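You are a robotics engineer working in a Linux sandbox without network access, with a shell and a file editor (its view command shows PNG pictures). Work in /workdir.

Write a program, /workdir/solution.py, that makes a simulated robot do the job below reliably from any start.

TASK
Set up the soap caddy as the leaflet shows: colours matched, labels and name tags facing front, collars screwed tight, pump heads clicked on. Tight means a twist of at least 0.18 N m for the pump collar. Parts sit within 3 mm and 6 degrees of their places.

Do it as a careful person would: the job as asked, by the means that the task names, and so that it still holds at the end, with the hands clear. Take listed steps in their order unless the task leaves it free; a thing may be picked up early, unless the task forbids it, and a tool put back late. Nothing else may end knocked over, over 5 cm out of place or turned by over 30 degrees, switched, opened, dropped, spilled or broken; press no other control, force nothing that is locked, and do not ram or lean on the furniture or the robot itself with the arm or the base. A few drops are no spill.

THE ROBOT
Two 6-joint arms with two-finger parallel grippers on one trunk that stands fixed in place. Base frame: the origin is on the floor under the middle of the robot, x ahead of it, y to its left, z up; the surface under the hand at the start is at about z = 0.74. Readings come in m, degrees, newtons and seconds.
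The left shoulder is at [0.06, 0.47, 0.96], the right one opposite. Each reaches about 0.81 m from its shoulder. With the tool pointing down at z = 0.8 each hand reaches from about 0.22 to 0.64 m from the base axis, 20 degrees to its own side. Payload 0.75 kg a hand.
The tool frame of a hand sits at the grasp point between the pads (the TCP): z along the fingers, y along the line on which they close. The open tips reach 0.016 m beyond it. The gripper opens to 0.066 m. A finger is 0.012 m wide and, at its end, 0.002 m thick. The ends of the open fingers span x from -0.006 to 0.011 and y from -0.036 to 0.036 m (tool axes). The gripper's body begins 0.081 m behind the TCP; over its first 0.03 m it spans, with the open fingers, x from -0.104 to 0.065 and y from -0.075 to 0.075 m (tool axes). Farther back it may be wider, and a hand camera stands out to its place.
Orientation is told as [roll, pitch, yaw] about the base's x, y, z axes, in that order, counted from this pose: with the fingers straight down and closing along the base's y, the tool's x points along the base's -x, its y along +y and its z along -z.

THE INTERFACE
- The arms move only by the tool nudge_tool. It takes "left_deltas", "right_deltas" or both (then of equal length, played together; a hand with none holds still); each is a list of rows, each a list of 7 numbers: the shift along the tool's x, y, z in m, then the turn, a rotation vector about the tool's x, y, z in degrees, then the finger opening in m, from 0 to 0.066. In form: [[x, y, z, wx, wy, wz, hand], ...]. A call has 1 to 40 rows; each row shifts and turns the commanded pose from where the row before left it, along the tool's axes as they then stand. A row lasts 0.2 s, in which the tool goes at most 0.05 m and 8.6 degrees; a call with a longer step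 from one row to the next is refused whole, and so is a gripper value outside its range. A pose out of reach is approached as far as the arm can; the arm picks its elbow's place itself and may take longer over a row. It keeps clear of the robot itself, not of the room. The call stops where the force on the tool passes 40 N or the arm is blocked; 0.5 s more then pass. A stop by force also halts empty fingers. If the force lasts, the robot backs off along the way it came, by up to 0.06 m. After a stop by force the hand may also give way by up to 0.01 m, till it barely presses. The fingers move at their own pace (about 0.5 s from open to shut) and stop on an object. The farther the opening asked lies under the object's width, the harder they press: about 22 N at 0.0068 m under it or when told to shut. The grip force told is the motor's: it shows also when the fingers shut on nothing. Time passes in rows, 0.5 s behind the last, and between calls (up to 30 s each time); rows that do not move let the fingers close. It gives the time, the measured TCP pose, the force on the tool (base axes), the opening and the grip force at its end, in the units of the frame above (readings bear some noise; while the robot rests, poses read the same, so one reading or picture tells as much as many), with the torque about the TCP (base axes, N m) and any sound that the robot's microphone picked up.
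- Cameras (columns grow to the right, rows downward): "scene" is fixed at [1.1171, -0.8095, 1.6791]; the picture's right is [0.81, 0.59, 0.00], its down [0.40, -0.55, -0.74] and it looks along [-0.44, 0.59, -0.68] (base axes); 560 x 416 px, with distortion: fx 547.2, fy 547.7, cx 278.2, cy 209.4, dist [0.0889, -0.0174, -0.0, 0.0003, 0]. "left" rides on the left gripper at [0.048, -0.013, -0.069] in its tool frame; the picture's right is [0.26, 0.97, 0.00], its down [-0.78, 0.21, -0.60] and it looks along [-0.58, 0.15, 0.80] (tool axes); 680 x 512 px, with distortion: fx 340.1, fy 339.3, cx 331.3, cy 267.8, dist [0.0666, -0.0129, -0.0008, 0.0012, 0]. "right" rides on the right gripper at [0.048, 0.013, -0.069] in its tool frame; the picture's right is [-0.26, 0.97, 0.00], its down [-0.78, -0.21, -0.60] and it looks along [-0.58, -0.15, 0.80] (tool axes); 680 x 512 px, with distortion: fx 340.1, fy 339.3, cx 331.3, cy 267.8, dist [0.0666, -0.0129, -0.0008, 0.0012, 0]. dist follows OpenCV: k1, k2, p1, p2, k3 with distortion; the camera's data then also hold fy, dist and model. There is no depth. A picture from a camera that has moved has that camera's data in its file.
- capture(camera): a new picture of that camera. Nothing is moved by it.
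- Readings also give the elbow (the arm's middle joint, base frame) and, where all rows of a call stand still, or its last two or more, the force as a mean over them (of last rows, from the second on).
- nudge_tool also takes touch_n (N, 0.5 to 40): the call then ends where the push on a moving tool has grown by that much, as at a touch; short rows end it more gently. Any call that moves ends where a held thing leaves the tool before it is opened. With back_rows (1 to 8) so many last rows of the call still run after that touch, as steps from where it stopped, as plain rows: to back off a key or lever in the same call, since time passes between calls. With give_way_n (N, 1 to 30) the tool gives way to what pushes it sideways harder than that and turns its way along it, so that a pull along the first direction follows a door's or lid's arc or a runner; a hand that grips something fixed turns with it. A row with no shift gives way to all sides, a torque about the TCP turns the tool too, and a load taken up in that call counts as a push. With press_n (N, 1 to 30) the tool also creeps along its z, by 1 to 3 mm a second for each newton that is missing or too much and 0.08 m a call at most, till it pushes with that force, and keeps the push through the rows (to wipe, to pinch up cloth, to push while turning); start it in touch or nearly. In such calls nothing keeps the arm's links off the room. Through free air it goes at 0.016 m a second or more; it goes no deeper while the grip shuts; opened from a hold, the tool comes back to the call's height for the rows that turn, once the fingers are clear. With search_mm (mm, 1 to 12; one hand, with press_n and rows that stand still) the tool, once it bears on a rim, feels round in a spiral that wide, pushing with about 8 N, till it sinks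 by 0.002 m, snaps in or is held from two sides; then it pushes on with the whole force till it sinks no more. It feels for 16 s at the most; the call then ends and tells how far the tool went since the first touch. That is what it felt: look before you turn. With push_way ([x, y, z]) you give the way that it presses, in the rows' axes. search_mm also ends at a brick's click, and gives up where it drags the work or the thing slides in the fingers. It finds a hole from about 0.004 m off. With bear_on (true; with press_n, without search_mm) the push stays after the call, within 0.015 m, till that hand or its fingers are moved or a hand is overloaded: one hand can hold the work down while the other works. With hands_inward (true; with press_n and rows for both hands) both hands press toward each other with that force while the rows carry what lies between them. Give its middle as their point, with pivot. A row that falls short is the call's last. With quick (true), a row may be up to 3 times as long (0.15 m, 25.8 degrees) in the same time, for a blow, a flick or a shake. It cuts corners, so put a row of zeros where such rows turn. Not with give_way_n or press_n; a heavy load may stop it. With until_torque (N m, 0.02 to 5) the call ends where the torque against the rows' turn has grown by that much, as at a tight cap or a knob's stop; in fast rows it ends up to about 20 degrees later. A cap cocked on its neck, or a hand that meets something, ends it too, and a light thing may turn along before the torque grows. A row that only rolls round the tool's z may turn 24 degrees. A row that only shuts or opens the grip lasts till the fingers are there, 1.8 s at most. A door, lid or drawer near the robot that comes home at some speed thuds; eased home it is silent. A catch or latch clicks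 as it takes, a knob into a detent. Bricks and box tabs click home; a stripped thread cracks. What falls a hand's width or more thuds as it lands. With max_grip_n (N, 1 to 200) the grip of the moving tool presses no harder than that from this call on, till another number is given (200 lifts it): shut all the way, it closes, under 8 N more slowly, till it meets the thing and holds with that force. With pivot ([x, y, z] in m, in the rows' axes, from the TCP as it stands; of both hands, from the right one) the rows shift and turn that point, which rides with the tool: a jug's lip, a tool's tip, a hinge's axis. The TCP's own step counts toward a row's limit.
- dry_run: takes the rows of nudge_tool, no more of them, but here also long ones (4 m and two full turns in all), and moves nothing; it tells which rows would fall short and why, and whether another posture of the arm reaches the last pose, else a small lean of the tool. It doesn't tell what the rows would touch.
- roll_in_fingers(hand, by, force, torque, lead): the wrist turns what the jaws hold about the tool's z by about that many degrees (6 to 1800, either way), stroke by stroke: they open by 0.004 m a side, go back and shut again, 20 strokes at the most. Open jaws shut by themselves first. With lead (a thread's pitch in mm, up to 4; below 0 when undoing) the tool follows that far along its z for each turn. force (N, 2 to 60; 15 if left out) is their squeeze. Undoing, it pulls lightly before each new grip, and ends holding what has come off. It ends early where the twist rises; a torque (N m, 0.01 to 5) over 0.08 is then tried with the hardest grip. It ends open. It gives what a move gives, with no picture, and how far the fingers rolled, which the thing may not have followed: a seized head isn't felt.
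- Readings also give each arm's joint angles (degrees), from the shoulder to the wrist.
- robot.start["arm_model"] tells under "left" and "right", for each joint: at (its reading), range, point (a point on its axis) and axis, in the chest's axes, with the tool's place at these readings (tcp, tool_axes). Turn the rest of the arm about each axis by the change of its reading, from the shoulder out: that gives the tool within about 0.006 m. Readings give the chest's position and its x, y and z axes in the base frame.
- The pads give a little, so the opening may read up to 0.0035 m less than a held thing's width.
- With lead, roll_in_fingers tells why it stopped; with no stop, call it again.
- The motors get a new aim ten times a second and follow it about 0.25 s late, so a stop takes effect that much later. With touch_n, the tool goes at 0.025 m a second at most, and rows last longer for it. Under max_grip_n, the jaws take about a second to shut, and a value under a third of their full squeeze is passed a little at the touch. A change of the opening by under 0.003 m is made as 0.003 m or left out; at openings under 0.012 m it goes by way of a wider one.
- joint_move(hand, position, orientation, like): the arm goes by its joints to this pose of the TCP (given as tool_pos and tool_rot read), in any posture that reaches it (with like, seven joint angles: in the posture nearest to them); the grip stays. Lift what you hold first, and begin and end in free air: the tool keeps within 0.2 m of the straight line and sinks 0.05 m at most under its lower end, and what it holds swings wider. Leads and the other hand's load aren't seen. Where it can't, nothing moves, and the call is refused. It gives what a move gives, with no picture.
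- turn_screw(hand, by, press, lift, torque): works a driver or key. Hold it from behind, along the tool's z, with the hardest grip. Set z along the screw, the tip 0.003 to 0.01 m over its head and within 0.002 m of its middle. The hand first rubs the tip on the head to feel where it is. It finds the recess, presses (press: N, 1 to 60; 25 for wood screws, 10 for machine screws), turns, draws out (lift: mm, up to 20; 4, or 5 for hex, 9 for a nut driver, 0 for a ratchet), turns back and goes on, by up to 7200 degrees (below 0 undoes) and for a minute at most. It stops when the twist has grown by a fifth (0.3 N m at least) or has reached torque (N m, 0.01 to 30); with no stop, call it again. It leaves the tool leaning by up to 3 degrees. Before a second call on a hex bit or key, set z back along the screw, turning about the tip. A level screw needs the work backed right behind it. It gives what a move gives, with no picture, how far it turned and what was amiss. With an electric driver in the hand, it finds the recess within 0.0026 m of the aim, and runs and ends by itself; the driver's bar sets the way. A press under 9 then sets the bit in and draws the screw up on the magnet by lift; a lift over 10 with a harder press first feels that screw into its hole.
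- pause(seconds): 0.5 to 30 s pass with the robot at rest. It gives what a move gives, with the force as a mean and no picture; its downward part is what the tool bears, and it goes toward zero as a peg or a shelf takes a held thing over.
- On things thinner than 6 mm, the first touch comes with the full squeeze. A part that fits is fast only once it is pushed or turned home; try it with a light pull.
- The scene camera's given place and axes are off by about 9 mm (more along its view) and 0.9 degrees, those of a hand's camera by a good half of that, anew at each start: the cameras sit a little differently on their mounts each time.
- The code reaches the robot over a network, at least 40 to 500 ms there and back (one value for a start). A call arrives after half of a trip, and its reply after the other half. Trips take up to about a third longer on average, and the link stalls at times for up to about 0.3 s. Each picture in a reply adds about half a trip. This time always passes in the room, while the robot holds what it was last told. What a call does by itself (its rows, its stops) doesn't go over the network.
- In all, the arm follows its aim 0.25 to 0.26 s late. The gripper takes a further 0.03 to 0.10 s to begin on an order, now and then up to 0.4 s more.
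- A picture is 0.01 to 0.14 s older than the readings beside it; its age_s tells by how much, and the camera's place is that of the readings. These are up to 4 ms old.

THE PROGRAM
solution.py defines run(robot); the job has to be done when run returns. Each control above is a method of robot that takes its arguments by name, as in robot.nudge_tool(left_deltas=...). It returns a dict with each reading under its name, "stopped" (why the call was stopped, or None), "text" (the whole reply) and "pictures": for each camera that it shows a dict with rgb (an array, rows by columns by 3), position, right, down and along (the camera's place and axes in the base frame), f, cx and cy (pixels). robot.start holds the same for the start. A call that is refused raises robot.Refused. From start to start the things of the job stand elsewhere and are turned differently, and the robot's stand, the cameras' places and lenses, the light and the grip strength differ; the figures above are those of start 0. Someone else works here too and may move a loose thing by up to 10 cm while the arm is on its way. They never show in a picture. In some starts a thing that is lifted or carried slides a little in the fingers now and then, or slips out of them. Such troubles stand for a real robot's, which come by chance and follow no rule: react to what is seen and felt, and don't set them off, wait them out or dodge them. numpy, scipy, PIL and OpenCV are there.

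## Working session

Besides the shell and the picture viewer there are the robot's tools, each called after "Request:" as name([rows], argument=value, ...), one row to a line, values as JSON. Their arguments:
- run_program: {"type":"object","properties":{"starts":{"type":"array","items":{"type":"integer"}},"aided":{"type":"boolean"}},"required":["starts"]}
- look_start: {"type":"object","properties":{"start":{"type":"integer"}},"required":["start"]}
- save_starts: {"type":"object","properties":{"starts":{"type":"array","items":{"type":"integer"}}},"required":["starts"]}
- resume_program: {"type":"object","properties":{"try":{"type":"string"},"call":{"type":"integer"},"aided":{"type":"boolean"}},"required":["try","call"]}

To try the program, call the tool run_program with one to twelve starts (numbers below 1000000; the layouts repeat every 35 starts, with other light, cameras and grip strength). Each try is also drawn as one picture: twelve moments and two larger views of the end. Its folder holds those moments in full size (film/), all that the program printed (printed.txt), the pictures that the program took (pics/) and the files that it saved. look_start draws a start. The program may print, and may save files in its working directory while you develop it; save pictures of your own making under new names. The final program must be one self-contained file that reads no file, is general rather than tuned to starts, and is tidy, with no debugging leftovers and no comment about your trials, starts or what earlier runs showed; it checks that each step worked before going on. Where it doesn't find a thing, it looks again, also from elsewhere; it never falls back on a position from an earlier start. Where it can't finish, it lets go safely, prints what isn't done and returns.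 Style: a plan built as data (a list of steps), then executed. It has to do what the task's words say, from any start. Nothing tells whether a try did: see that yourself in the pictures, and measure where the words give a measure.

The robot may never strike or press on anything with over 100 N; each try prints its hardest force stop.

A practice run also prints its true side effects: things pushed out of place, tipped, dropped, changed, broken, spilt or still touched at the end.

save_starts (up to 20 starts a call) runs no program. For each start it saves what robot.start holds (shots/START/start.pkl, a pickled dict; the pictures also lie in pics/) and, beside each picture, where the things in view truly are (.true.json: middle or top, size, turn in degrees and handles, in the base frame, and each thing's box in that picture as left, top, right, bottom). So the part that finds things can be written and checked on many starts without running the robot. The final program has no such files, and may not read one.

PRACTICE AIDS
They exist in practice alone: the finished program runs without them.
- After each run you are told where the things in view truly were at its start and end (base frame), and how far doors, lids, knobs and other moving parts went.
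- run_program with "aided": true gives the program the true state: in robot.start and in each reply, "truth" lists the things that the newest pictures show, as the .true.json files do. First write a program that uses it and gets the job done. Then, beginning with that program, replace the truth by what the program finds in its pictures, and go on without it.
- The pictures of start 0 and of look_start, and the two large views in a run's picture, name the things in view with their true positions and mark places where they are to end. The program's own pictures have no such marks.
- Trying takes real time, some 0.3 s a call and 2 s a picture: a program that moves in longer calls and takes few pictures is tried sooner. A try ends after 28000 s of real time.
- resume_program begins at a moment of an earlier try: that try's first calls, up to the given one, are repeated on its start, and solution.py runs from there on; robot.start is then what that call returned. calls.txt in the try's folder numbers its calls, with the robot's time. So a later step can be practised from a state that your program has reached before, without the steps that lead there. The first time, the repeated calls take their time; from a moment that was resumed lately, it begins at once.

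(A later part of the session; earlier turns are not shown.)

```bash
cd /workdir && cat dev/j_holds.py dev/i_find.py
```

```text
# ---------------------------------------------------------------------- choosing an arm and a hold

ALL_ROUND, WEAK_COST = range(0, 360, 15), 3.0
Grip = namedtuple("Grip", "point azimuths width depth cost", defaults=(0.0,))
GRIPS = {
    "pocket": [Grip((0, y, CADDY_TOP), ALL_ROUND, 0.0, 19) for y in (-7, 0, 7)],
    "tag": [Grip((0, 0, 30), (0, 180), 44.0, 4), Grip((0, 0, 30), (90, 270), 4.2, 4)],
    "bottle": [Grip((0, 0, 112.5), ALL_ROUND, 23.4, 3)],
    "pump": [Grip((0, 0, 122), ALL_ROUND, 13.2, 4)],
    "collar": [Grip((0, 0, 9), ALL_ROUND, 31.0, 4)],
    "clip": [Grip((0, 0, 8), (0, 180), 21.8, 3),
             Grip((-1.5, 0, 8), [a + b for a in (0, 180) for b in (-45, -32, -20, 20, 32, 45)], 25.5, 4, WEAK_COST),
             Grip((6.7, 3.1, 8), (70, 250), 38.4, 4, WEAK_COST), Grip((6.7, -3.1, 8), (110, 290), 38.4, 4, WEAK_COST)],
    "head": [Grip((0, 0, 9), [a + b for a in (0, 180) for b in range(-30, 31, 15)], 23.6, 4),
             Grip((0, 0, 9), (45, 135, 225, 315), 23.6, 4, 1.0)],
}
HOVER, APPROACH = 35.0, 60.0
RELAY_COST, PASS_COST, DEAR = 2.0, 3.5, 10.0
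STROKE_STEP, STROKE_OPENING, TAP_OPENING, CADDY_GYRATION = 5, 42.0, 45.0, 68.0
Hold = namedtuple("Hold", "tool point width opening cost is_weak", defaults=(False,))
Leg = namedtuple("Leg", "arm hold site cost passes", defaults=((),))


class Site(namedtuple("Site", "base seat way")):
    """A thing's pose on a base (or in the world), and the straight way by which it leaves, in its own axes."""

    @property
    def frame(self):
        return self.base.frame @ self.seat if self.base else self.seat


def hold_at(point, axes, width, depth, cost, is_weak=False):
    """A hold in a thing's frame: the point between the pads lies at a depth behind the fingers' tips."""
    return Hold(pose(point - axes @ (FINGERTIP - depth * UP), axes), np.array(point), width,
                min(width + 18, 60) if width else 0, cost, is_weak)


HOLDS = {kind: [hold_at(point, leaning(lean, azimuth, camera_up), width, depth,
                        cost + (lean / (35 if kind == "bottle" and not camera_up else 60)) ** 2, cost >= WEAK_COST)
                for point, azimuths, width, depth, cost in grips
                for azimuth, lean, camera_up in itertools.product(azimuths, range(0, 73, 6), (False, True))]
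         for kind, grips in GRIPS.items()}
PASSING_HOLDS = [hold_at((0, 0, 18) - axes[:, 2] * (0, 14, 10), axes, 4.2, 4, 0)
                 for axes in (leaning(lean, 90, False) for lean in range(90, 271, 30))]


def hold_costs(arm, room, holds, sites, checked=True):
    """What it costs an arm to have a thing at each site with each hold; endless where it can't.
    A weak hold will do on open ground only. The hand may graze the margin round its balls at a price."""
    stops = np.array([[site.frame, site.frame @ pose(site.way), raised(site.frame, HOVER)] for site in sites])
    joints, costs = arm.solve(stops[:, None] @ np.array([hold.tool for hold in holds])[:, None])
    twist = np.ptp(joints, axis=2).max(-1)
    costs = np.where(twist < 1.2, costs.max(-1) + 0.5 * twist ** 2, np.inf) + [hold.cost for hold in holds]
    costs[np.ix_([site.base is not None for site in sites], [hold.is_weak for hold in holds])] = np.inf
    openings = np.array([hold.opening for hold in holds])
    for opening in set(openings) if checked else ():
        pairs = np.argwhere(np.isfinite(costs) & (openings == opening))
        for batch in np.array_split(pairs, len(pairs) // 500 + 1) if len(pairs) else ():
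            balls = arm.balls(joints[tuple(batch.T)][:, :2].reshape(-1, 6), opening)
            links, hand = [room.gaps(part, enough).reshape(-1, 2).min(1)
                           for part, enough in zip(np.split(balls, [LINK_BALLS], axis=1), (12.0, 0.5))]
            costs[tuple(batch.T)] += np.where(np.minimum(links, hand + 1.3) < 0, np.inf,
                                              0.03 * (12 - links) ** 2 + (0.5 - hand) ** 2)
    return costs


def thinned(choices, most):
    """Of an arm's holds that can be used and differ in azimuth alone, keep the cheapest few."""
    kept = []
    for arm, holds, costs in choices:
        counts, picks = Counter(), []
        for k in np.argsort(costs)[:np.isfinite(costs).sum()]:
            sort = (holds[k].width, *holds[k].tool[2, :3].round(2))
            counts[sort] += 1
            picks += [k] * (counts[sort] <= most)
        kept.append((arm, [holds[k] for k in picks], costs[picks]))
    return kept


def cheapest(legs):
    return min(legs, key=lambda leg: leg.cost)


def best_legs(choices, room, sites, checked=True):
    """For each site the cheapest leg, out of choices of an arm, its holds and what they cost elsewhere."""
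    legs = [Leg(None, None, site, np.inf) for site in sites]
    for arm, holds, elsewhere in choices:
        if holds:
            for k, costs in enumerate(hold_costs(arm, room, holds, sites, checked) + elsewhere):
                if costs.min() < legs[k].cost:
                    legs[k] = Leg(arm, holds[costs.argmin()], sites[k], costs.min())
    return legs


def choices_at(arms, room, kind, site, failed=()):
    """Each arm with the holds and what they cost at a site; they cost more for being like those that have failed."""
    axes = np.array([hold.tool[:3, :3] for hold in HOLDS[kind]])
    shunned = sum(2 * np.exp(((axes * hold.tool[:3, :3]).sum((1, 2)) - 3) / 0.08) for hold in failed)
    return [(arm, HOLDS[kind], hold_costs(arm, room, HOLDS[kind], [site])[0] + shunned) for arm in arms]


def plan_carry(arms, room, kind, fetch, goals, rests, relays=3):
    """The first leg of the best way to one of the goals, given the choices for fetching the thing. The way may
    lead by rests, where the thing is put down and taken anew. If there is none, the cost is endless."""
    best = cheapest(best_legs(thinned(fetch, 24), room, goals))
    if best.cost < RELAY_COST + 2 or not rests():
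        return best
    fetch, bring = thinned(fetch, 2), thinned(choices_at(arms, room, kind, goals[0]), 2)
    hopes = [first.cost + second.cost + RELAY_COST
             for first, second in zip(best_legs(fetch, room, rests(), False), best_legs(bring, room, rests(), False))]
    order = [k for k in np.argsort(hopes) if np.isfinite(hopes[k])]
    while order and hopes[order[0]] < best.cost - 0.3:
        sites, order = [rests()[k] for k in order[:60]], order[60:]
        for first, second in zip(best_legs(fetch, room, sites), best_legs(bring, room, sites)):
            best = cheapest([best, first._replace(cost=first.cost + second.cost + RELAY_COST)])
    if best.cost < DEAR or relays < 2:
        return best
    by_bearing = {(leg.arm, leg.site.base, round(yaw_of(leg.site.frame) / 30)): leg
                  for leg in sorted(best_legs(fetch, room, rests()), key=lambda leg: -leg.cost) if leg.cost < best.cost}
    firsts = list(by_bearing.values())
    if not firsts:
        return best
    costs = {arm: hold_costs(arm, room, HOLDS[kind], [leg.site for leg in firsts])
             + [[leg.cost + RELAY_COST] for leg in firsts] for arm in arms}
    second = plan_carry(arms, room, kind, [(arm, HOLDS[kind], costs[arm].min(0)) for arm in arms], goals, rests,
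                        relays - 1)
    if second.cost < best.cost:
        first = firsts[costs[second.arm][:, [hold is second.hold for hold in HOLDS[kind]]].argmin()]
        return first._replace(cost=second.cost)
    return best


def easiest(arms, room, kind, site):
    return best_legs([(arm, HOLDS[kind], 0) for arm in arms], room, [site])[0]


def plan_passes(first, last):
    """The leg on which a tag goes from one leg's arm and hold to another's, from hand to hand in the air."""
    if not np.isfinite(first.cost + last.cost):
        return Leg(None, None, last.site, np.inf)

    def crowding(holds):
        ways = np.array([hold.tool[:3, 2] for hold in (first.hold, *holds, last.hold)])
        return (ways[1:] * ways[:-1]).sum(1).max()

    others = min(itertools.product(PASSING_HOLDS, repeat=1 if first.arm is last.arm else 2), key=crowding)
    return Leg(first.arm, first.hold, last.site, first.cost + last.cost + PASS_COST, (*others, last.hold))


def plan_tap(arms, room, site, point, way):
    """The arm, and the hold in which a closing fingertip comes along a way to a point of a thing at a site."""
    holds = []
    for lean, azimuth, roll, camera_up in itertools.product(range(0, 61, 10), ALL_ROUND, range(-42, 43, 7), (False, True)):
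        axes = leaning(lean, azimuth, camera_up) @ about("x", roll)
        along = way @ axes[:, 1]
        if abs(along) > 0.7 and way @ axes[:, 2] > 0:
            holds.append(hold_at(point + np.sign(along) * TAP_OPENING / 2 * axes[:, 1], axes, 0, 0, 3 - 3 * abs(along)))
    wide, narrow = [[hold._replace(opening=opening) for hold in holds] for opening in (OPEN, TAP_OPENING - 5)]
    return best_legs([(arm, wide, hold_costs(arm, room, narrow, [site])[0]) for arm in arms], room, [site])[0]


def blade_points(opening):
    """Points all over the fingers' blades, in the tool's frame."""
    edges = np.vstack([np.linspace(*solid, 60) for solid in fingers(opening, [BLADE]).solids])
    return np.linspace(edges, np.roll(edges, 1, axis=1), 7).reshape(-1, 3)


def touching_opening(thing, tool, margin=0.0):
    """The opening at which the fingers of a tool at a pose come within a margin of a thing."""
    least, tool = TAP_OPENING - 12, inverse(thing.frame) @ tool
    return next((opening for opening in np.arange(OPEN, least, -0.25)
                 if thing.shape.distance(carry(tool, blade_points(opening))).min() < margin), least)


def plan_meeting(giver, room, hold):
    """The joint angles at which an arm best offers what it has, for the other arm to take with a hold; or None."""
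    taker, chance, count = giver.other, np.random.default_rng(0), 6000
    middle = (giver.shoulder.frame[1, 3] + taker.shoulder.frame[1, 3]) / 2
    frames = np.tile(np.eye(4), (count, 1, 1))
    frames[:, :3, :3] = Rotation.from_quat(chance.normal(size=(count, 4))).as_matrix()
    frames[:, :3, 3] = chance.uniform((-30, middle - 60, 130), (60, middle + 60, 230), (count, 3))
    (giving, costs), (taking, more) = [
        arm.solve(frames[:, None] @ np.array([tool, tool @ pose(-APPROACH * UP)]))
        for arm, tool in ((giver, inverse(giver.held.local)), (taker, hold.tool))]
    costs = costs.max(1) + more.max(1) + 0.05 * ((giving[:, 0] - giver.joints) ** 2).sum(1)
    costs += 2 * (np.ptp(giving, axis=1).max(1) + np.ptp(taking, axis=1).max(1))
    for k in np.argsort(costs)[:np.isfinite(costs).sum()]:
        hands = giver.balls(giving[k], giver.hold.opening), taker.balls(taking[k], hold.opening)
        if room.gaps(np.array(hands)).min() > 20 and Room([], hands[0][0]).gaps(hands[1]).min() > 0:
            return giving[k, 0]
    return None


def free_spots(room, kind, frames):
    """Sites at those of the frames where a thing stands free, however it is turned."""
    reach = np.linalg.norm(SHAPES[kind].start[:, :2], axis=1).max()
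    skin = np.vstack([circle(radius, z)[::2] for radius in (reach, reach / 2, 0)
                      for z in np.arange(10, SHAPES[kind].start[:, 2].max() + 25, 14)])
    gaps = room.gaps(np.array([np.c_[carry(frame, skin), np.full(len(skin), 8.5)] for frame in frames]))
    return [Site(None, frame @ upright(0, 0, 0, yaw), 25 * UP) for frame, gap in zip(frames, gaps) if gap > 0
            for yaw in range(0, 360, 30)]


def plan_stroke(arms, room, centre):
    """The arm and the tool poses, STROKE_STEP apart, for the longest easy clockwise turn of a collar."""
    best, count = (0, None, None), 360 // STROKE_STEP
    for arm, lean, camera_up in itertools.product(arms, range(0, 61, 6), (False, True)):
        tools = np.array([pose(centre + 8 * UP - axes @ (FINGERTIP - 4 * UP), axes) for axes in (
            leaning(lean, -STROKE_STEP * k, camera_up) for k in range(count))])
        joints, costs = arm.solve(tools)
        costs = np.maximum(costs, arm.solve(raised(tools, HOVER))[1])
        able = np.isfinite(costs)
        if able.any():
            costs[able] += np.where(room.gaps(arm.balls(joints[able], STROKE_OPENING), enough=2.0) > 0, 0, np.inf)
        costs[np.abs(joints - np.roll(joints, 1, axis=0)).max(1) > 0.3] = np.inf
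        for first in np.flatnonzero(np.isfinite(costs)):
            span = (first + np.arange(count // 2 + 1)) % count
            span = span[np.isfinite(costs[span].cumsum())]
            worth = (len(span) - 1) / (1 + 0.5 * costs[span].mean() + (lean / 60) ** 2)
            if worth > best[0]:
                best = (worth, arm, pose(-centre) @ tools[span])
    return best[1:]


def pocket_holds():
    """The holds in which shut fingers fit into a pocket, each with how far they may go from there toward
    its walls at -x and -y, and toward those at +x and +y."""
    blades, holds = blade_points(0), []
    for hold in HOLDS["pocket"]:
        inside = carry(hold.tool, blades)
        inside = inside[inside[:, 2] < CADDY_TOP, :2]
        if np.abs(inside).max() < POCKET_HALF - 2.5 and tilt_of(hold.tool) > 131:
            holds.append((hold, -POCKET_HALF - inside.min(0), POCKET_HALF - inside.max(0)))
    return holds


def pulls_toward(caddy, target):
    """Pulls at the caddy's pockets: how far off the target each leaves it, the pocket and the pull in the
    caddy's axes, the walls that the fingers bear on, and the caddy's pose after it."""
    wanted = step_between(np.eye(4), inverse(caddy.frame) @ target)[[0, 1, 5]] * [1, 1, CADDY_GYRATION]
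    for pocket in np.array([(POCKET_X, y) for y in (-PITCH, 0, PITCH)]):
        walls = np.zeros(2)
        for _ in range(3):
            x, y = pocket + POCKET_HALF * walls
            effect = np.linalg.pinv([[1, 0, -y / CADDY_GYRATION], [0, 1, x / CADDY_GYRATION]])
            pull = np.linalg.lstsq(effect, wanted, rcond=None)[0]
            walls = np.sign(pull) * (np.abs(unit(pull)) > 0.4)
        for share in (1, 0.75, 0.55, 0.4, 0.25):
            step = share * effect @ pull
            end = caddy.frame @ upright(*step[:2], 0, np.degrees(step[2] / CADDY_GYRATION))
            if abs(step[2]) < 0.35 * CADDY_GYRATION:
                yield size(wanted - step), pocket, share * pull, walls, upright(*end[:2, 3], 0, yaw_of(end))


def plan_pull(arms, room, caddy, target):
    """The best pull of the caddy toward a pose: its leg, the fingers' way to the pocket's wall, the pull
    from there, and the caddy's pose after it."""
    rim = skin_of("caddy", np.eye(4), 4.0)
    rim, holds, best = rim[np.abs(rim[:, 2] - 8) < 2], pocket_holds(), (np.inf,)

    def clearance(frame):
        return room.gaps(np.c_[carry(frame, rim), np.zeros(len(rim))][None])[0]

    for left_over, pocket, pull, walls, end in sorted(pulls_toward(caddy, target), key=lambda option: option[0]):
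        if left_over < best[0] and clearance(end) > min(2, clearance(caddy.frame)):
            site = Site(caddy, upright(*pocket, 0), np.r_[pull + 12 * walls, 0])
            leg = best_legs([(arm, [hold for hold, _, _ in holds], 0) for arm in arms], room, [site])[0]
            if left_over + 2 * leg.cost < best[0]:
                slack = next(np.where(walls > 0, high, low) * abs(walls) for hold, low, high in holds if hold is leg.hold)
                best = (left_over + 2 * leg.cost, leg, np.r_[slack, 0], np.r_[pull, 0], end)
    if not np.isfinite(best[0]):
        raise Trouble("the caddy is out of reach")
    return best[1:]


# ---------------------------------------------------------------------- finding things

TABLE_HEIGHT, DOUBTFUL = 740.0, 2
SCANNED_YAWS = {"caddy": range(-60, 61, 6), "bottle": range(-45, 45, 15), "tag": range(-90, 90, 15),
                "clip": range(0, 360, 15), "head": range(0, 360, 15), "collar": [0], "pump": []}
LOOKOUTS = [(50, -290), (50, 290), (30, 0)] + [(x, y) for x in (180, -40) for y in (-400, -140, 140, 400)]
Print = namedtuple("Print", "x half_width heights plain_heights contrast faces")
PRINTED = {"bottle": Print(25.0, 12, (49, 88), (40, 96), 0.22, 4), "tag": Print(2.0, 15, (26, 28), (21, 33), 0.12, 2)}


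class Failure(Exception):
    """A step went wrong in a way that further tries would not mend."""


def square(half, pitch):
    """Points on a level grid about the origin."""
    line = np.arange(pitch / 2 - half, half, pitch)
    return np.stack(np.meshgrid(line, line, [0.0]), -1).reshape(-1, 3)


def scan(shot, body, centre, offsets, yaws, blur=2.0):
    """Try an upright body at offsets from a centre. Returns the best share of its outline on edges, and the pose."""
    best = (0.0, None)
    for yaw in yaws:
        outline = shot.whole_outline(body, upright(*centre, yaw), max(body.shape.radius / 8, 4))
        if len(outline) > 5:
            pixels = shot.view.project(outline.seen + (offsets @ shot.camera.frame[:3, :3])[:, None])
            scores = outline.scores(pixels, blur) / len(outline)
            if scores.max() > best[0]:
                best = (scores.max(), upright(*(centre + offsets[scores.argmax()]), yaw))
    return best


def find_kit(picture):
    """The pose of the kit in the robot's base frame, from its two trays in the scene's picture; or None."""
    belief, view = Belief(), View(picture)
    shot = Shot(view, Body(belief, None, view.stated, spread(6, 0.6)))
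    shape = Shape([[carry(frame, ring) for ring in SHAPES["tray"].solids[0]] for kind, frame, _ in FIXTURES[:2]])
    trays = Body(belief, None, np.eye(4), flat(40, 3), shape, TONES["tray"])
    trays.local = scan(shot, trays, np.array([520, 0, TABLE_HEIGHT]), square(260, 6.5), range(-15, 16, 3))[1]
    adjust(belief, shot, [trays], (4, 3, 2, 1.4, 1))
    return trays.frame if shot.outline(trays).match() > 0.4 else None


def print_contrast(shot, thing, frame):
    """How much brighter the front face is where its print belongs than where it is plain; 0 if not in view."""
    x, half, *strips, _, _ = PRINTED[thing.kind]
    frame = inverse(shot.camera.frame) @ frame
    points = carry(frame, [[(x, y, z) for y in np.linspace(-half, half, 15) for z in heights] for heights in strips])
    pixels = shot.view.project(points)
    clear = (shot.view.shows(pixels) & unscreened(points.reshape(-1, 3), shot.screens(thing)).reshape(2, -1)).all(0)
    if clear.mean() < 0.5 or unit(points[0, 0]) @ frame[:3, 0] > -0.2:
        return 0.0
    return np.subtract(*sample(shot.view.tones, pixels)[:, clear, 0].mean(1))


class Finder(Cell):
    """Finding where things stand."""

    @property
    def missing(self):
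        return [thing for thing in self.things if thing.lost and thing.kind != "holder"]

    def nearest_arm(self, point):
        """The arm to look at a point with: a free one if there is one."""
        return min(self.arms.values(), key=lambda arm: size(arm.shoulder.frame[:3, 3] - point) + 1e3 * bool(arm.held))

    def locate(self, thing, across=(), rise=60):
        """Look at a thing from one side after another, ever less sure of its place; then search for it.
        The first look is square to the lines in across."""
        middle = carry(thing.frame, thing.shape.middle)
        arm = self.nearest_arm(middle)
        for attempt, arm in enumerate((arm, arm, arm.other)):
            joints = self.viewpoint(arm, middle, 130 + thing.shape.radius, rise, across, spare=thing.shape.radius)
            if joints is not None and not arm.held:
                arm.opening = OPEN
                self.travel(arm, joints)
                if self.look(arm).get(thing, 0) > (0.45 if thing.parent else 0.6):
                    return
                across = [middle - arm.camera.frame[:3, 3]]
                thing.loosen(flat(3 * (attempt + 1), 4 * (attempt + 1)))
        thing.lost, thing.missed = True, 0
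        self.find_lost(middle[:2])

    def review(self):
        """Make sure of the things that pictures have cast doubt on. One that has not moved just shows faintly."""
        for thing in self.things:
            if thing.missed >= DOUBTFUL and not thing.lost and not self.holder_of(thing):
                print('   review', thing)
                before = thing.frame
                self.locate(thing)
                thing.is_faint = size(step_between(before, thing.frame)[:3]) < 2
        self.find_lost()

    def find_lost(self, near=None):
        """Search the table, from a spot on if one is given, till nothing is missing."""
        for spot in LOOKOUTS if near is None else [near] + sorted(LOOKOUTS, key=lambda spot: size(spot - near)):
            if self.missing:
                self.survey(spot)
        if self.missing:
            raise Failure("not found: " + ", ".join(map(str, self.missing)))

    def survey(self, spot):
        """Look at a spot of the table from several sides, and seek the lost things in these pictures."""
        point, shots = np.r_[spot, 15.0], []
        arm = self.nearest_arm(point)
        try:
            for distance, rise, across in ((330, 70, []), (260, 55, [(0, 1, 0)]), (260, 60, [(1, 0, 0)])):
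                joints = self.viewpoint(arm, point, distance, rise, across, spare=140)
                if joints is not None:
                    arm.opening = 0.0 if arm.held else OPEN
                    self.travel(arm, joints)
                    self.look(arm)
                    shots.append(self.last_shot.frozen())
            absent = set()
            for thing in self.missing:
                if str(thing) not in absent and not self.seek(thing, point, shots):
                    absent.add(str(thing))
            dbg_survey(self, shots)
        finally:
            if shots:
                self.belief.drop_from(shots[0].camera)

    def seek(self, thing, point, shots):
        """Scan pictures for a thing about a point, and test the likeliest poses in all of them."""
        room = self.room(without=self.missing + self.all("holder"))
        kept, best = self.belief.keep(), (0.6, None)
        for shot in shots:
            hits = []
            for centre in point + square(180, 90):
                centre[2], offsets = ground(*centre[:2]), square(45, 3)
                offsets = offsets[room.gaps(np.c_[centre + offsets + 19 * UP, np.full(len(offsets), 8)][:, None]) > 0]
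                if len(offsets) and (centre - shot.camera.frame[:3, 3]) @ shot.camera.frame[:3, 2] > 120:
                    hits.append(scan(shot, thing, centre, offsets, SCANNED_YAWS[thing.kind]))
            for score, frame in sorted(hits, key=lambda hit: -hit[0])[:4]:
                if score > 0.2:
                    match = self.test(thing, frame, shots)
                    print('      hit', thing, round(score, 2), round(match, 2), thing.frame[:3, 3], round(yaw_of(thing.frame)))
                    if match > best[0]:
                        best = (match, self.belief.keep())
                    self.belief.restore(kept)
            if best[0] > 0.75:
                break
        if best[1]:
            self.belief.restore(best[1])
            thing.loosen(flat(1.5, 2))
            if thing.kind in PRINTED:
                self.face_front(thing, shots)
        return not thing.lost

    def test(self, thing, frame, shots):
        """Put a thing at a pose, fit it to the pictures that show it, and tell how well they bear it out."""
        frame[2, 3] = ground(*frame[:2, 3])
        thing.put(None, frame, flat(3, 6))
        thing.lost = False
        shots = [shot for shot in shots if shot.may_show(thing) and shot.share_shown(thing) > 0.5]
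        for shot in shots:
            self.fit_together(shot, [thing], 0.0)
        outlines = [shot.outline(thing) for shot in shots]
        return sum(outline.match() * len(outline) for outline in outlines) / (sum(map(len, outlines)) + 8)

    def face_front(self, thing, shots):
        """Of a thing's like faces, make that one its front which has the print."""
        mark = PRINTED[thing.kind]
        frames = [thing.local @ upright(0, 0, 0, 360 * k / mark.faces) for k in range(mark.faces)]
        contrasts = [max(print_contrast(shot, thing, frame) for shot in shots) for frame in frames]
        print('      print', thing, np.array(contrasts))
        if max(contrasts) > contrasts[0] + mark.contrast:
            thing.local = frames[np.argmax(contrasts)]
```

```bash
cd /workdir && cat dev/g_room.py dev/h_cell.py dev/e_parts.py && cat tmp/t3.py
```

```text
# ---------------------------------------------------------------------- keeping clear of things

SURROUNDINGS = [block(900, 900, -100, 0), block(900, 200, 0, 65, y=645), block(900, 200, 0, 65, y=-645),
                block(200, 900, 0, 65, x=450), block(200, 900, 0, 65, x=-440),
                *[block(*TRAY_HALF, -20, TRAY_FLOOR, 0, x, y) for x, y in TRAYS],
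                *[rim for x, y in TRAYS for way in (1, -1) for rim in (
                    block(2, 135, 0, 10, 0, x + 148 * way, y), block(150, 2, 0, 10, 0, x, y + 133 * way))]]
RAISE_HAND, WANDERING = np.radians([0, -1, 0, 0, 1, 0]), np.radians([15, 15, 15, 30, 25, 35])


def skin_of(kind, frame, spacing=14.0):
    """Points all over the bulk of a thing."""
    points = []
    for centre, half, radius in BULK[kind]:
        grid = np.stack(np.meshgrid(*[np.linspace(-h, h, int(2 * h / spacing) + 2) for h in half]), -1).reshape(-1, 3)
        grid = grid[(np.abs(grid) > half - 1e-6).any(1)]
        core = np.clip(grid[:, :2], radius - half[:2], half[:2] - radius)
        grid[:, :2] = core + radius * unit(grid[:, :2] - core)
        points.append(carry(frame @ centre, grid))
    return np.vstack(points)


class Room:
    """The table and the things on it as blocks, and balls that stand for an arm. A lost thing may be anywhere."""

    def __init__(self, things, balls=np.zeros((0, 4))):
        blocks = SURROUNDINGS + [(thing.frame @ centre, half, radius) for thing in things if not thing.lost
                                 for centre, half, radius in BULK[thing.kind]]
        lost = [thing for thing in things if thing.lost and thing.kind != "holder"]
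        heights = [thing.shape.start[:, 2].max() + (TRAY_FLOOR if thing.lost else thing.frame[2, 3])
                   for thing in things if thing in lost or any(map(thing.rides_on, lost))]
        blocks += [block(900, 900, 0, max(heights))] if heights else []
        self.blocks = [(inverse(frame), half, radius) for frame, half, radius in blocks]
        self.middles = np.array([frame[:3, 3] for frame, _, _ in blocks])
        self.extents = np.array([np.abs(frame[:3, :3]) @ half for frame, half, _ in blocks])
        self.balls = balls

    def gaps(self, balls, enough=30.0):
        """How far each set of balls (..., ball, 4) keeps from everything; no more is told than enough."""
        flat = balls.reshape(-1, 4)
        gaps = np.full(len(flat), enough)
        low, high = (flat[:, :3] - flat[:, 3:] - enough).T.copy(), (flat[:, :3] + flat[:, 3:] + enough).T.copy()
        for (back, half, radius), middle, extent in zip(self.blocks, self.middles, self.extents):
            near = np.flatnonzero(low[2] < middle[2] + extent[2])
            for axis in (1, 0):
                near = near[(low[axis, near] < (middle + extent)[axis]) & (high[axis, near] > (middle - extent)[axis])]
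            if len(near):
                beyond = np.abs(carry(back, flat[near, :3])) - half
                side = beyond[:, :2] + radius
                side = np.hypot(*np.maximum(side, 0).T) + np.minimum(side.max(1), 0) - radius
                gap = np.hypot(np.maximum(side, 0), np.maximum(beyond[:, 2], 0))
                gap += np.minimum(np.maximum(side, beyond[:, 2]), 0)
                gaps[near] = np.minimum(gaps[near], gap - flat[near, 3])
        if len(self.balls):
            apart = cdist(flat[:, :3], self.balls[:, :3]) - self.balls[:, 3]
            gaps = np.minimum(gaps, apart.min(1) - flat[:, 3])
        return gaps.reshape(balls.shape[:-1]).min(-1)


def eased(waypoints, pace=1.0):
    """Joint angles, row by row, along straight legs that start and end gently."""
    rows = []
    for start, end in zip(waypoints, waypoints[1:]):
        tools = chain(start + np.linspace(0, 1, 9)[:, None] * (end - start))[6]
        length = np.linalg.norm(np.diff(tools[:, :3, 3], axis=0), axis=1).sum()
        count = int(max(length / 28, np.degrees(np.abs(end - start)).max() / 6.5) / pace) + 2
        share = np.arange(1, count + 1) / count
        rows += list(start + (share - 0.1 * np.sin(2 * np.pi * share))[:, None] * (end - start))
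    return np.array(rows)


def is_easy(joints):
    return np.isfinite(strain(joints, size(chain(joints)[4][:3, 3])))


def grown_way(start, end, is_clear):
    """Waypoints from a tree of clear legs that is grown at random from either end; or None."""
    chance, trees = np.random.default_rng(0), ([[start]], [[end]])
    for turn in range(800):
        tree, other = trees[::1 - turn % 2 * 2]
        aim = start + chance.uniform() * (end - start) + 8 * RAISE_HAND + WANDERING * chance.normal(size=6)
        branch = min(tree, key=lambda branch: size((branch[-1] - aim) / WANDERING))
        branch = branch + [branch[-1] + chance.uniform(0.05, 0.7) * unit(aim - branch[-1])]
        if is_easy(branch[-1]) and is_clear(branch[-2:]):
            tree.append(branch)
            rest = min(other, key=lambda rest: size((rest[-1] - branch[-1]) / WANDERING))
            if is_clear([branch[-1], rest[-1]]):
                return (branch + rest[::-1])[::1 - turn % 2 * 2]
    return None


def shortened(way, is_clear):
    """The way without the waypoints that it can do without."""
    if len(way) < 3:
        return way
    farthest = next((k for k in range(len(way) - 1, 1, -1) if is_clear([way[0], way[k]])), 1)
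    return way[:1] + shortened(way[farthest:], is_clear)


def route(arm, room, end):
    """Joint angles that lead an arm, with what it holds, clear of the room to other angles; or None.
    Only near its ends may the route come as close to things as the ends do."""
    start = arm.joints
    at_ends = room.gaps(arm.balls(np.array([start, end])), arm.berth + 2) - 1.5
    lifted = [[start] + [start + a * RAISE_HAND] * (a > 0) + [end + b * RAISE_HAND] * (b > 0) + [end]
              for a, b in sorted(itertools.product((0, 5, 10, 18, 28), repeat=2), key=sum)]
    for berth, widening in ((arm.berth, 40.0), (arm.berth / 2, 0.0)):
        def is_clear(way):
            return all(map(is_easy, way[1:-1])) and all(
                (room.gaps(arm.balls(rows), berth + 1)
                 > np.minimum((at_ends + widening * cdist(rows, [start, end], "chebyshev")).min(1), berth)).all()
                for rows in (eased(way, pace) for pace in (2.0, 0.3)))

        way = next(filter(is_clear, lifted), None) or grown_way(start, end, is_clear)
        if way:
            return list(eased(shortened(way, is_clear)))
    return None


# ---------------------------------------------------------------------- the table and what is on it

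PARKED = joints_for(pose((330, 0, 110), TOOL_DOWN))[0]


class Thing(Body):
    """A part of the kit. It is lost while its place is not known, and missed by pictures that should show it."""

    def __init__(self, belief, kind, local, doubt, colour=None):
        super().__init__(belief, None, local, doubt, SHAPES[kind], TONES.get(colour or kind))
        self.kind, self.colour, self.missed, self.failed_holds = kind, colour, 0, []
        self.lost = self.is_fast = self.is_faint = False
        self.last_site = self.next_site = None

    def __str__(self):
        return f"{self.colour} {self.kind}" if self.colour else self.kind


def flat(shift, turn):
    """The doubt of something that stands on a level surface."""
    return spread((shift, shift, 0.05), (0.05, 0.05, turn))


def ground(x, y):
    """The height of the surface at a spot."""
    return TRAY_FLOOR * (np.abs(TRAYS - (x, y)) < TRAY_HALF).all(1).any()


def spots(xs, ys):
    return [upright(x, y, ground(x, y)) for x in xs for y in ys]


class Cell:
    """The robot, the kit, and looking at the kit."""

    def __init__(self, robot, kit):
        """kit: the pose of the world's frame in the robot's base frame, roughly."""
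        self.robot, self.belief = robot, Belief()
        self.stand = Body(self.belief, None, inverse(kit), spread(0, 0))
        self.stand.loosen(spread((14, 14, 3), (0.2, 0.2, 0.9)), kit[:3, 3])
        self.arms = {side: Arm(robot, self.belief, self.stand, side) for side in SIGN}
        for side, arm in self.arms.items():
            arm.other = self.arms["left" if side == "right" else "right"]
        self.things = [Thing(self.belief, kind, frame, spread(*doubt)) for kind, frame, doubt in FIXTURES]
        for kind, colour in LOOSE_PARTS:
            self.things.append(Thing(self.belief, kind, np.eye(4), spread(0, 0), colour))
            self.things[-1].lost = True
        self.caddy, = self.all("caddy")

    def all(self, kind, colour=None):
        return [thing for thing in self.things if thing.kind == kind and colour in (None, thing.colour)]

    def holder_of(self, thing):
        return next((arm for arm in self.arms.values() if arm.held is thing), None)

    def shot(self, arm):
        view = View(self.robot.capture(camera=arm.side)["pictures"][arm.side])
        return Shot(view, arm.camera, [(arm.tool, 1.0), (arm.other.tool, 2.0), (arm.other.palm, 4.0)], self.things)

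    def fit(self, shot, things):
        """Fit things to a picture, first those whose places are well known, then the others one by one.
        Returns how well each that should show there matches; a bottle is also borne out by what sits on it."""
        doubts = {thing: thing.doubt_against(thing.parent) for thing in things
                  if thing.kind != "holder" and not thing.lost and shot.may_show(thing) and len(shot.outline(thing)) >= 12}
        known = [thing for thing in doubts if doubts[thing] < 1.3]
        is_unsure, kept = known and known[0].doubt_against(shot.camera) > 6, self.belief.keep()
        matches = self.fit_together(shot, known, 0.6 if is_unsure else 0.45)
        if is_unsure and max((matches[thing] for thing in known if thing.kind == "tray"), default=1) < 0.65:
            self.belief.restore(kept)
            return {}
        for thing in sorted(doubts, key=doubts.get):
            if thing not in matches and (doubts[thing] < 3 or shot.share_shown(thing) > 0.55):
                matches.update(self.fit_together(shot, [thing], 0.45 if doubts[thing] < 3 else 0.65))
        for thing in matches:
            if thing.kind == "head" and self.turn_spout(shot, thing):
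                matches.update(self.fit_together(shot, [thing], 0.0))
        for thing, match in list(matches.items()):
            if thing.parent in matches and thing.parent is not self.caddy:
                matches[thing.parent] = max(matches[thing.parent], match)
        for thing, match in matches.items():
            if match > 0.5:
                thing.missed = 0
            elif match < 0.3 and (thing.kind, thing.colour) in LOOSE_PARTS and shot.share_shown(thing) > 0.6:
                thing.missed += 1
        return matches

    def fit_together(self, shot, things, least):
        kept, matches = self.belief.keep(), {}
        while things:
            matches.update(settle(self.belief, shot, things))
            worst = min(matches[thing] for thing in things)
            if worst > least:
                break
            self.belief.restore(kept)
            things = [thing for thing in things if matches[thing] > min(least, worst + 0.15)]
        return matches

    def turn_spout(self, shot, head):
        """A head matches fairly well however it is turned: turn it if it matches clearly better so."""
        local, scores = head.local, {}
        for turn in range(-32, 33, 4):
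            head.local = local @ upright(0, 0, 0, turn)
            outline = shot.outline(head)
            scores[turn] = (outline.match(2.5) - 0.5) * len(outline)
        turn = max(scores, key=scores.get)
        is_turned = abs(turn) > 4 and scores[turn] > scores[0] + 8
        head.local = local @ upright(0, 0, 0, turn * is_turned)
        if is_turned:
            print('      spout', turn, np.array(list(scores.values())).round())
            axis = np.r_[0, 0, 0, np.radians(3) * local[:3, 2]]
            head.loosen(np.outer(axis, axis))
        return is_turned

    def look(self, arm, things=None):
        self.last_shot = self.shot(arm)
        return self.fit(self.last_shot, self.things if things is None else things)

    def room(self, arm=None, without=(), later=()):
        """What is in an arm's way: the things, and the other arm where it is and will later be."""
        things = [thing for thing in self.things if thing not in without
                  and not any(thing.rides_on(each.tool) for each in self.arms.values())]
        if arm is None:
            return Room(things)
        balls = arm.other.balls(np.array([arm.other.joints, *later])).reshape(-1, 4)
        tips = np.r_[carry(arm.other.frame, FINGERTIP), 25]
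        return Room(things, np.vstack([balls[balls[:, 3] > 7], tips]) + [0, 0, 0, 8])

    def travel(self, arm, joints, later=()):
        """Take an arm to joint angles by a clear route. The other arm makes way if it stands in that
        route, or where the arm will be later."""
        room = self.room(arm)
        is_free = Room([], room.balls).gaps(arm.balls(np.array([joints, *later]))).min() > 10
        path = route(arm, room, joints) if is_free or arm.other.held else None
        if path is None and not arm.other.held:
            self.park(arm.other)
            path = route(arm, self.room(arm), joints)
        if path is None:
            raise Trouble(f"no clear route for the {arm.side} arm")
        arm.fly(path)

    def park(self, arm):
        path = route(arm, self.room(arm), PARKED)
        if path is None:
            raise Trouble(f"the {arm.side} arm cannot get out of the way")
        arm.fly(path)

    def viewpoint(self, arm, point, distance, rise, across=(), later=(), spare=15.0):
        """Joint angles from which an arm's camera sees a point, as near as may be to a distance and an
        angle of rise, and square to the lines in across; None if there are none. spare: how near the
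        point the line of sight may pass through things."""
        grid = np.array(list(itertools.product(distance * np.array([0.8, 1, 1.25, 1.6]), range(10, 90, 11),
                                               range(0, 360, 20), range(0, 360, 45))))
        far, up, around, roll = grid.T
        axes = Rotation.from_euler("ZYZ", np.c_[around, -90 - up, roll], degrees=True).as_matrix() @ about("x", -8)
        back = np.c_[np.cos(np.radians(around)), np.sin(np.radians(around)), np.tan(np.radians(up))]
        cameras = np.tile(np.eye(4), (len(grid), 1, 1))
        cameras[:, :3, :3], cameras[:, :3, 3] = axes, point + far[:, None] * unit(back)
        joints, costs = arm.solve(cameras @ inverse(arm.camera.local))
        costs += 6 * np.log(far / distance) ** 2 + ((up - rise) / 20) ** 2 + 0.15 * ((joints - arm.joints) ** 2).sum(1)
        costs += 5 * sum((unit(back) @ unit(line)) ** 2 for line in across)
        order = np.argsort(costs)[:np.isfinite(costs).sum()]
        room, screens = self.room(arm, later=later), self.room(arm, [thing for thing in self.things if thing.lost], later)
        for batch in np.array_split(order, len(order) // 60 + 1) if len(order) else ():
            sight = point + np.linspace(spare, far[batch] - 20, 20).T[..., None] * unit(back[batch])[:, None]
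            clear = (room.gaps(arm.balls(joints[batch]), 100.0) > arm.berth + 1) & \
                (screens.gaps(np.concatenate([sight, np.zeros(sight.shape[:2] + (1,))], -1)) > 0)
            if clear.any():
                return joints[batch[clear.argmax()]]
        return None


# ---------------------------------------------------------------------- the kit

COLOURS = ("teal", "orange", "purple")
TONES = {"teal": unit([0, -1, 0.1]), "orange": unit([0, 0.8, -0.6]), "purple": unit([0, 0.3, 0.95]),
         "caddy": unit([0, 0.75, -0.65]), "tray": unit([0, 0.75, -0.65]), "head": -BRIGHT}
PITCH, POCKET_X, POCKET_HALF, SLOT_X, CADDY_TOP = 72.0, -10.0, 25.4, 35.1, 34.0
TRAY_HALF, TRAY_FLOOR, BOTTLE_TOP = (150.0, 135.0), 4.0, 119.0
TRAYS = np.array([(50.0, -290.0), (50.0, 290.0)])
FIXTURES = [("tray", upright(*middle, 0), ((0.3, 0.3, 0.05), 0.05)) for middle in TRAYS] + [
    ("leaflet", np.eye(4), ((2, 2, 0.05), (0.05, 0.05, 0.5))),
    ("rack", upright(-62, 290, 0), ((0.5, 0.5, 0.05), (0.05, 0.05, 0.2))),
    *[("pump", upright(-62, 290 + y, 8), ((1.5, 1.5, 0.2), (1, 1, 0))) for y in (-PITCH, 0, PITCH)]]
LOOSE_PARTS = [("caddy", None), *itertools.product(("bottle", "tag", "clip"), COLOURS),
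               *itertools.product(("head", "collar", "holder"), [None] * 3)]


def kit_shapes():
    slab = box(-45.2, 45.2, -112.2, 112.2, 0, CADDY_TOP)
    holes = [ring for y in (-PITCH, 0, PITCH) for ring in (
        rounded(POCKET_HALF, POCKET_HALF, 6.1, CADDY_TOP, POCKET_X, y),
        box(SLOT_X - 2.2, SLOT_X + 2.2, y - 22.3, y + 22.3, 0, CADDY_TOP)[1])]
    label = np.array([(25, 16.8, 92.3), (25, -16.8, 92.3), (25, -16.8, 44.8), (25, 16.8, 44.8)])
    nozzle = [circle(radius, x)[:, [2, 0, 1]] + [0, 0, z] for radius, x, z in ((5.3, 8, 16.9), (3.05, 39.5, 14.2))]
    prong = np.array([(5.3, 10.9), (-8.4, 10.9), (-11.3, 9.8), (-7.3, 7.15), (6.5, 7.15)])
    corner = np.array([(11.6, 6), (5.3, 10.9), (6.5, 7.15)])
    sheet = [np.array([(x, 210.3, z), (x - 2, 210.3, z), (x - 2, -210.3, z), (x, -210.3, z)])
             for x, z in ((-99.5, 4.4), (-251.3, 265.1))]
    return {
        "caddy": Shape([slab], [(slab[1], 1)] + [(ring, -1) for ring in holes]),
        "tray": Shape([[rounded(*TRAY_HALF, 11.8, z) for z in (0, 9.8)]]),
        "rack": Shape([box(-17.1, 17.1, -112.2, 112.2, 114.4, 118.4)], creases=True),
        "holder": Shape([box(-4, 4, -24, 24, 0, 12)]),
        "leaflet": Shape([sheet]),
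        "bottle": Shape([[rounded(25, 25, 9.5, 0), rounded(25, 25, 9.5, 97.9), circle(13, 105)],
                         turned((11.7, 103), (11.7, BOTTLE_TOP))], [(circle(9.6, BOTTLE_TOP), -1), (label, 1)]),
        "tag": Shape([box(-2, 2, -22, 22, 0, 36)], creases=True),
        "pump": Shape([turned((12.1, 111.5), (12.1, 113.1)), turned((6.6, 113.1), (6.6, 128.5)),
                       turned((3.9, 128.5), (3.9, 142), (3.1, 143)), turned((2, 70), (8, 83.4), (8, 111.5)),
                       turned((2, 0), (2, 70))], [(circle(12.1, 113.1), 0)]),
        "collar": Shape([turned((15.8, 0), (15.8, 14.8), (15.1, 16))], [(circle(6.5, 16), 0), (circle(15.1, 16), 0)]),
        "head": Shape([turned((11.8, 0), (11.8, 16)), turned((13, 16), (13, 18.9), (11, 21)), nozzle]),
        "clip": Shape([prism(piece[::way] * [1, way], 0, 12) for piece in (prong, corner) for way in (1, -1)]
                      + [prism([(11.6, 6), (6.5, 7.15), (6.5, -7.15), (11.6, -6)], 0, 12),
                         box(10.6, 24.7, -3.6, 3.6, 0, 12)]),
    }


SHAPES = kit_shapes()


def block(half_x, half_y, low, high, radius=0.0, x=0.0, y=0.0, slope=0.0):
    """An upright block with rounded sides, as its frame, its half sizes and the sides' radius."""
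    return (pose((x, y, 0), about("y", slope)) @ upright(0, 0, (low + high) / 2),
            np.array([half_x, half_y, (high - low) / 2]), radius)


def rod(radius, low, high):
    return block(radius, radius, low, high, radius)


BULK = {
    "caddy": [block(45.2, 112.2, 0, CADDY_TOP)],
    "tray": [],
    "holder": [block(6, 26, 0, 12)],
    "rack": [block(17.1, 112.2, 114, 118.4)] + [block(17.1, 3, 0, 114, y=y) for y in (-109.2, 109.2)],
    "leaflet": [block(5, 213, 0, 309, x=-98, slope=-30.2)],
    "bottle": [block(25, 25, 0, 101, 6), rod(12, 101, BOTTLE_TOP)],
    "tag": [block(2.1, 22, 0, 36)],
    "pump": [rod(2, 0, 70), rod(8, 70, 111.5), rod(12.1, 111.5, 113.1), rod(6.6, 113.1, 128.5), rod(3.9, 128.5, 143)],
    "collar": [rod(15.8, 0, 16)],
    "head": [rod(13, 0, 21), block(15, 4.5, 11, 21, x=25)],
    "clip": [block(11.5, 10.9, 0, 12), block(7, 3.6, 0, 12, x=17.7)],
}
from ld import *
cell=load_state('/workdir/runs/069_start229/s25.pkl')
H=sorted(cell.all('head'),key=lambda t:t.frame[1,3]); print([ (t.frame[:2,3].round(),round(yaw_of(t.frame))) for t in H],cell.arms['left'].shoulder.frame[:3,3])
H[0].local=upright(140.47,262.08,4,10); goals=cell.places('head','teal')
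for t in H: print(desc(cell.next_leg(t,goals),t))
k=cell.belief.keep()
for t in H[1:]: t.local=upright(0,-500,0)
print('alone',desc(cell.next_leg(H[0],goals),H[0]))
arm=cell.arms['left']; room=cell.room(without=[H[0]]); site=Site(None,H[0].local,25*UP)
print(np.isfinite(hold_costs(arm,room,HOLDS['head'],[site],False)).sum(),np.isfinite(hold_costs(arm,room,HOLDS['head'],[site])).sum())
```

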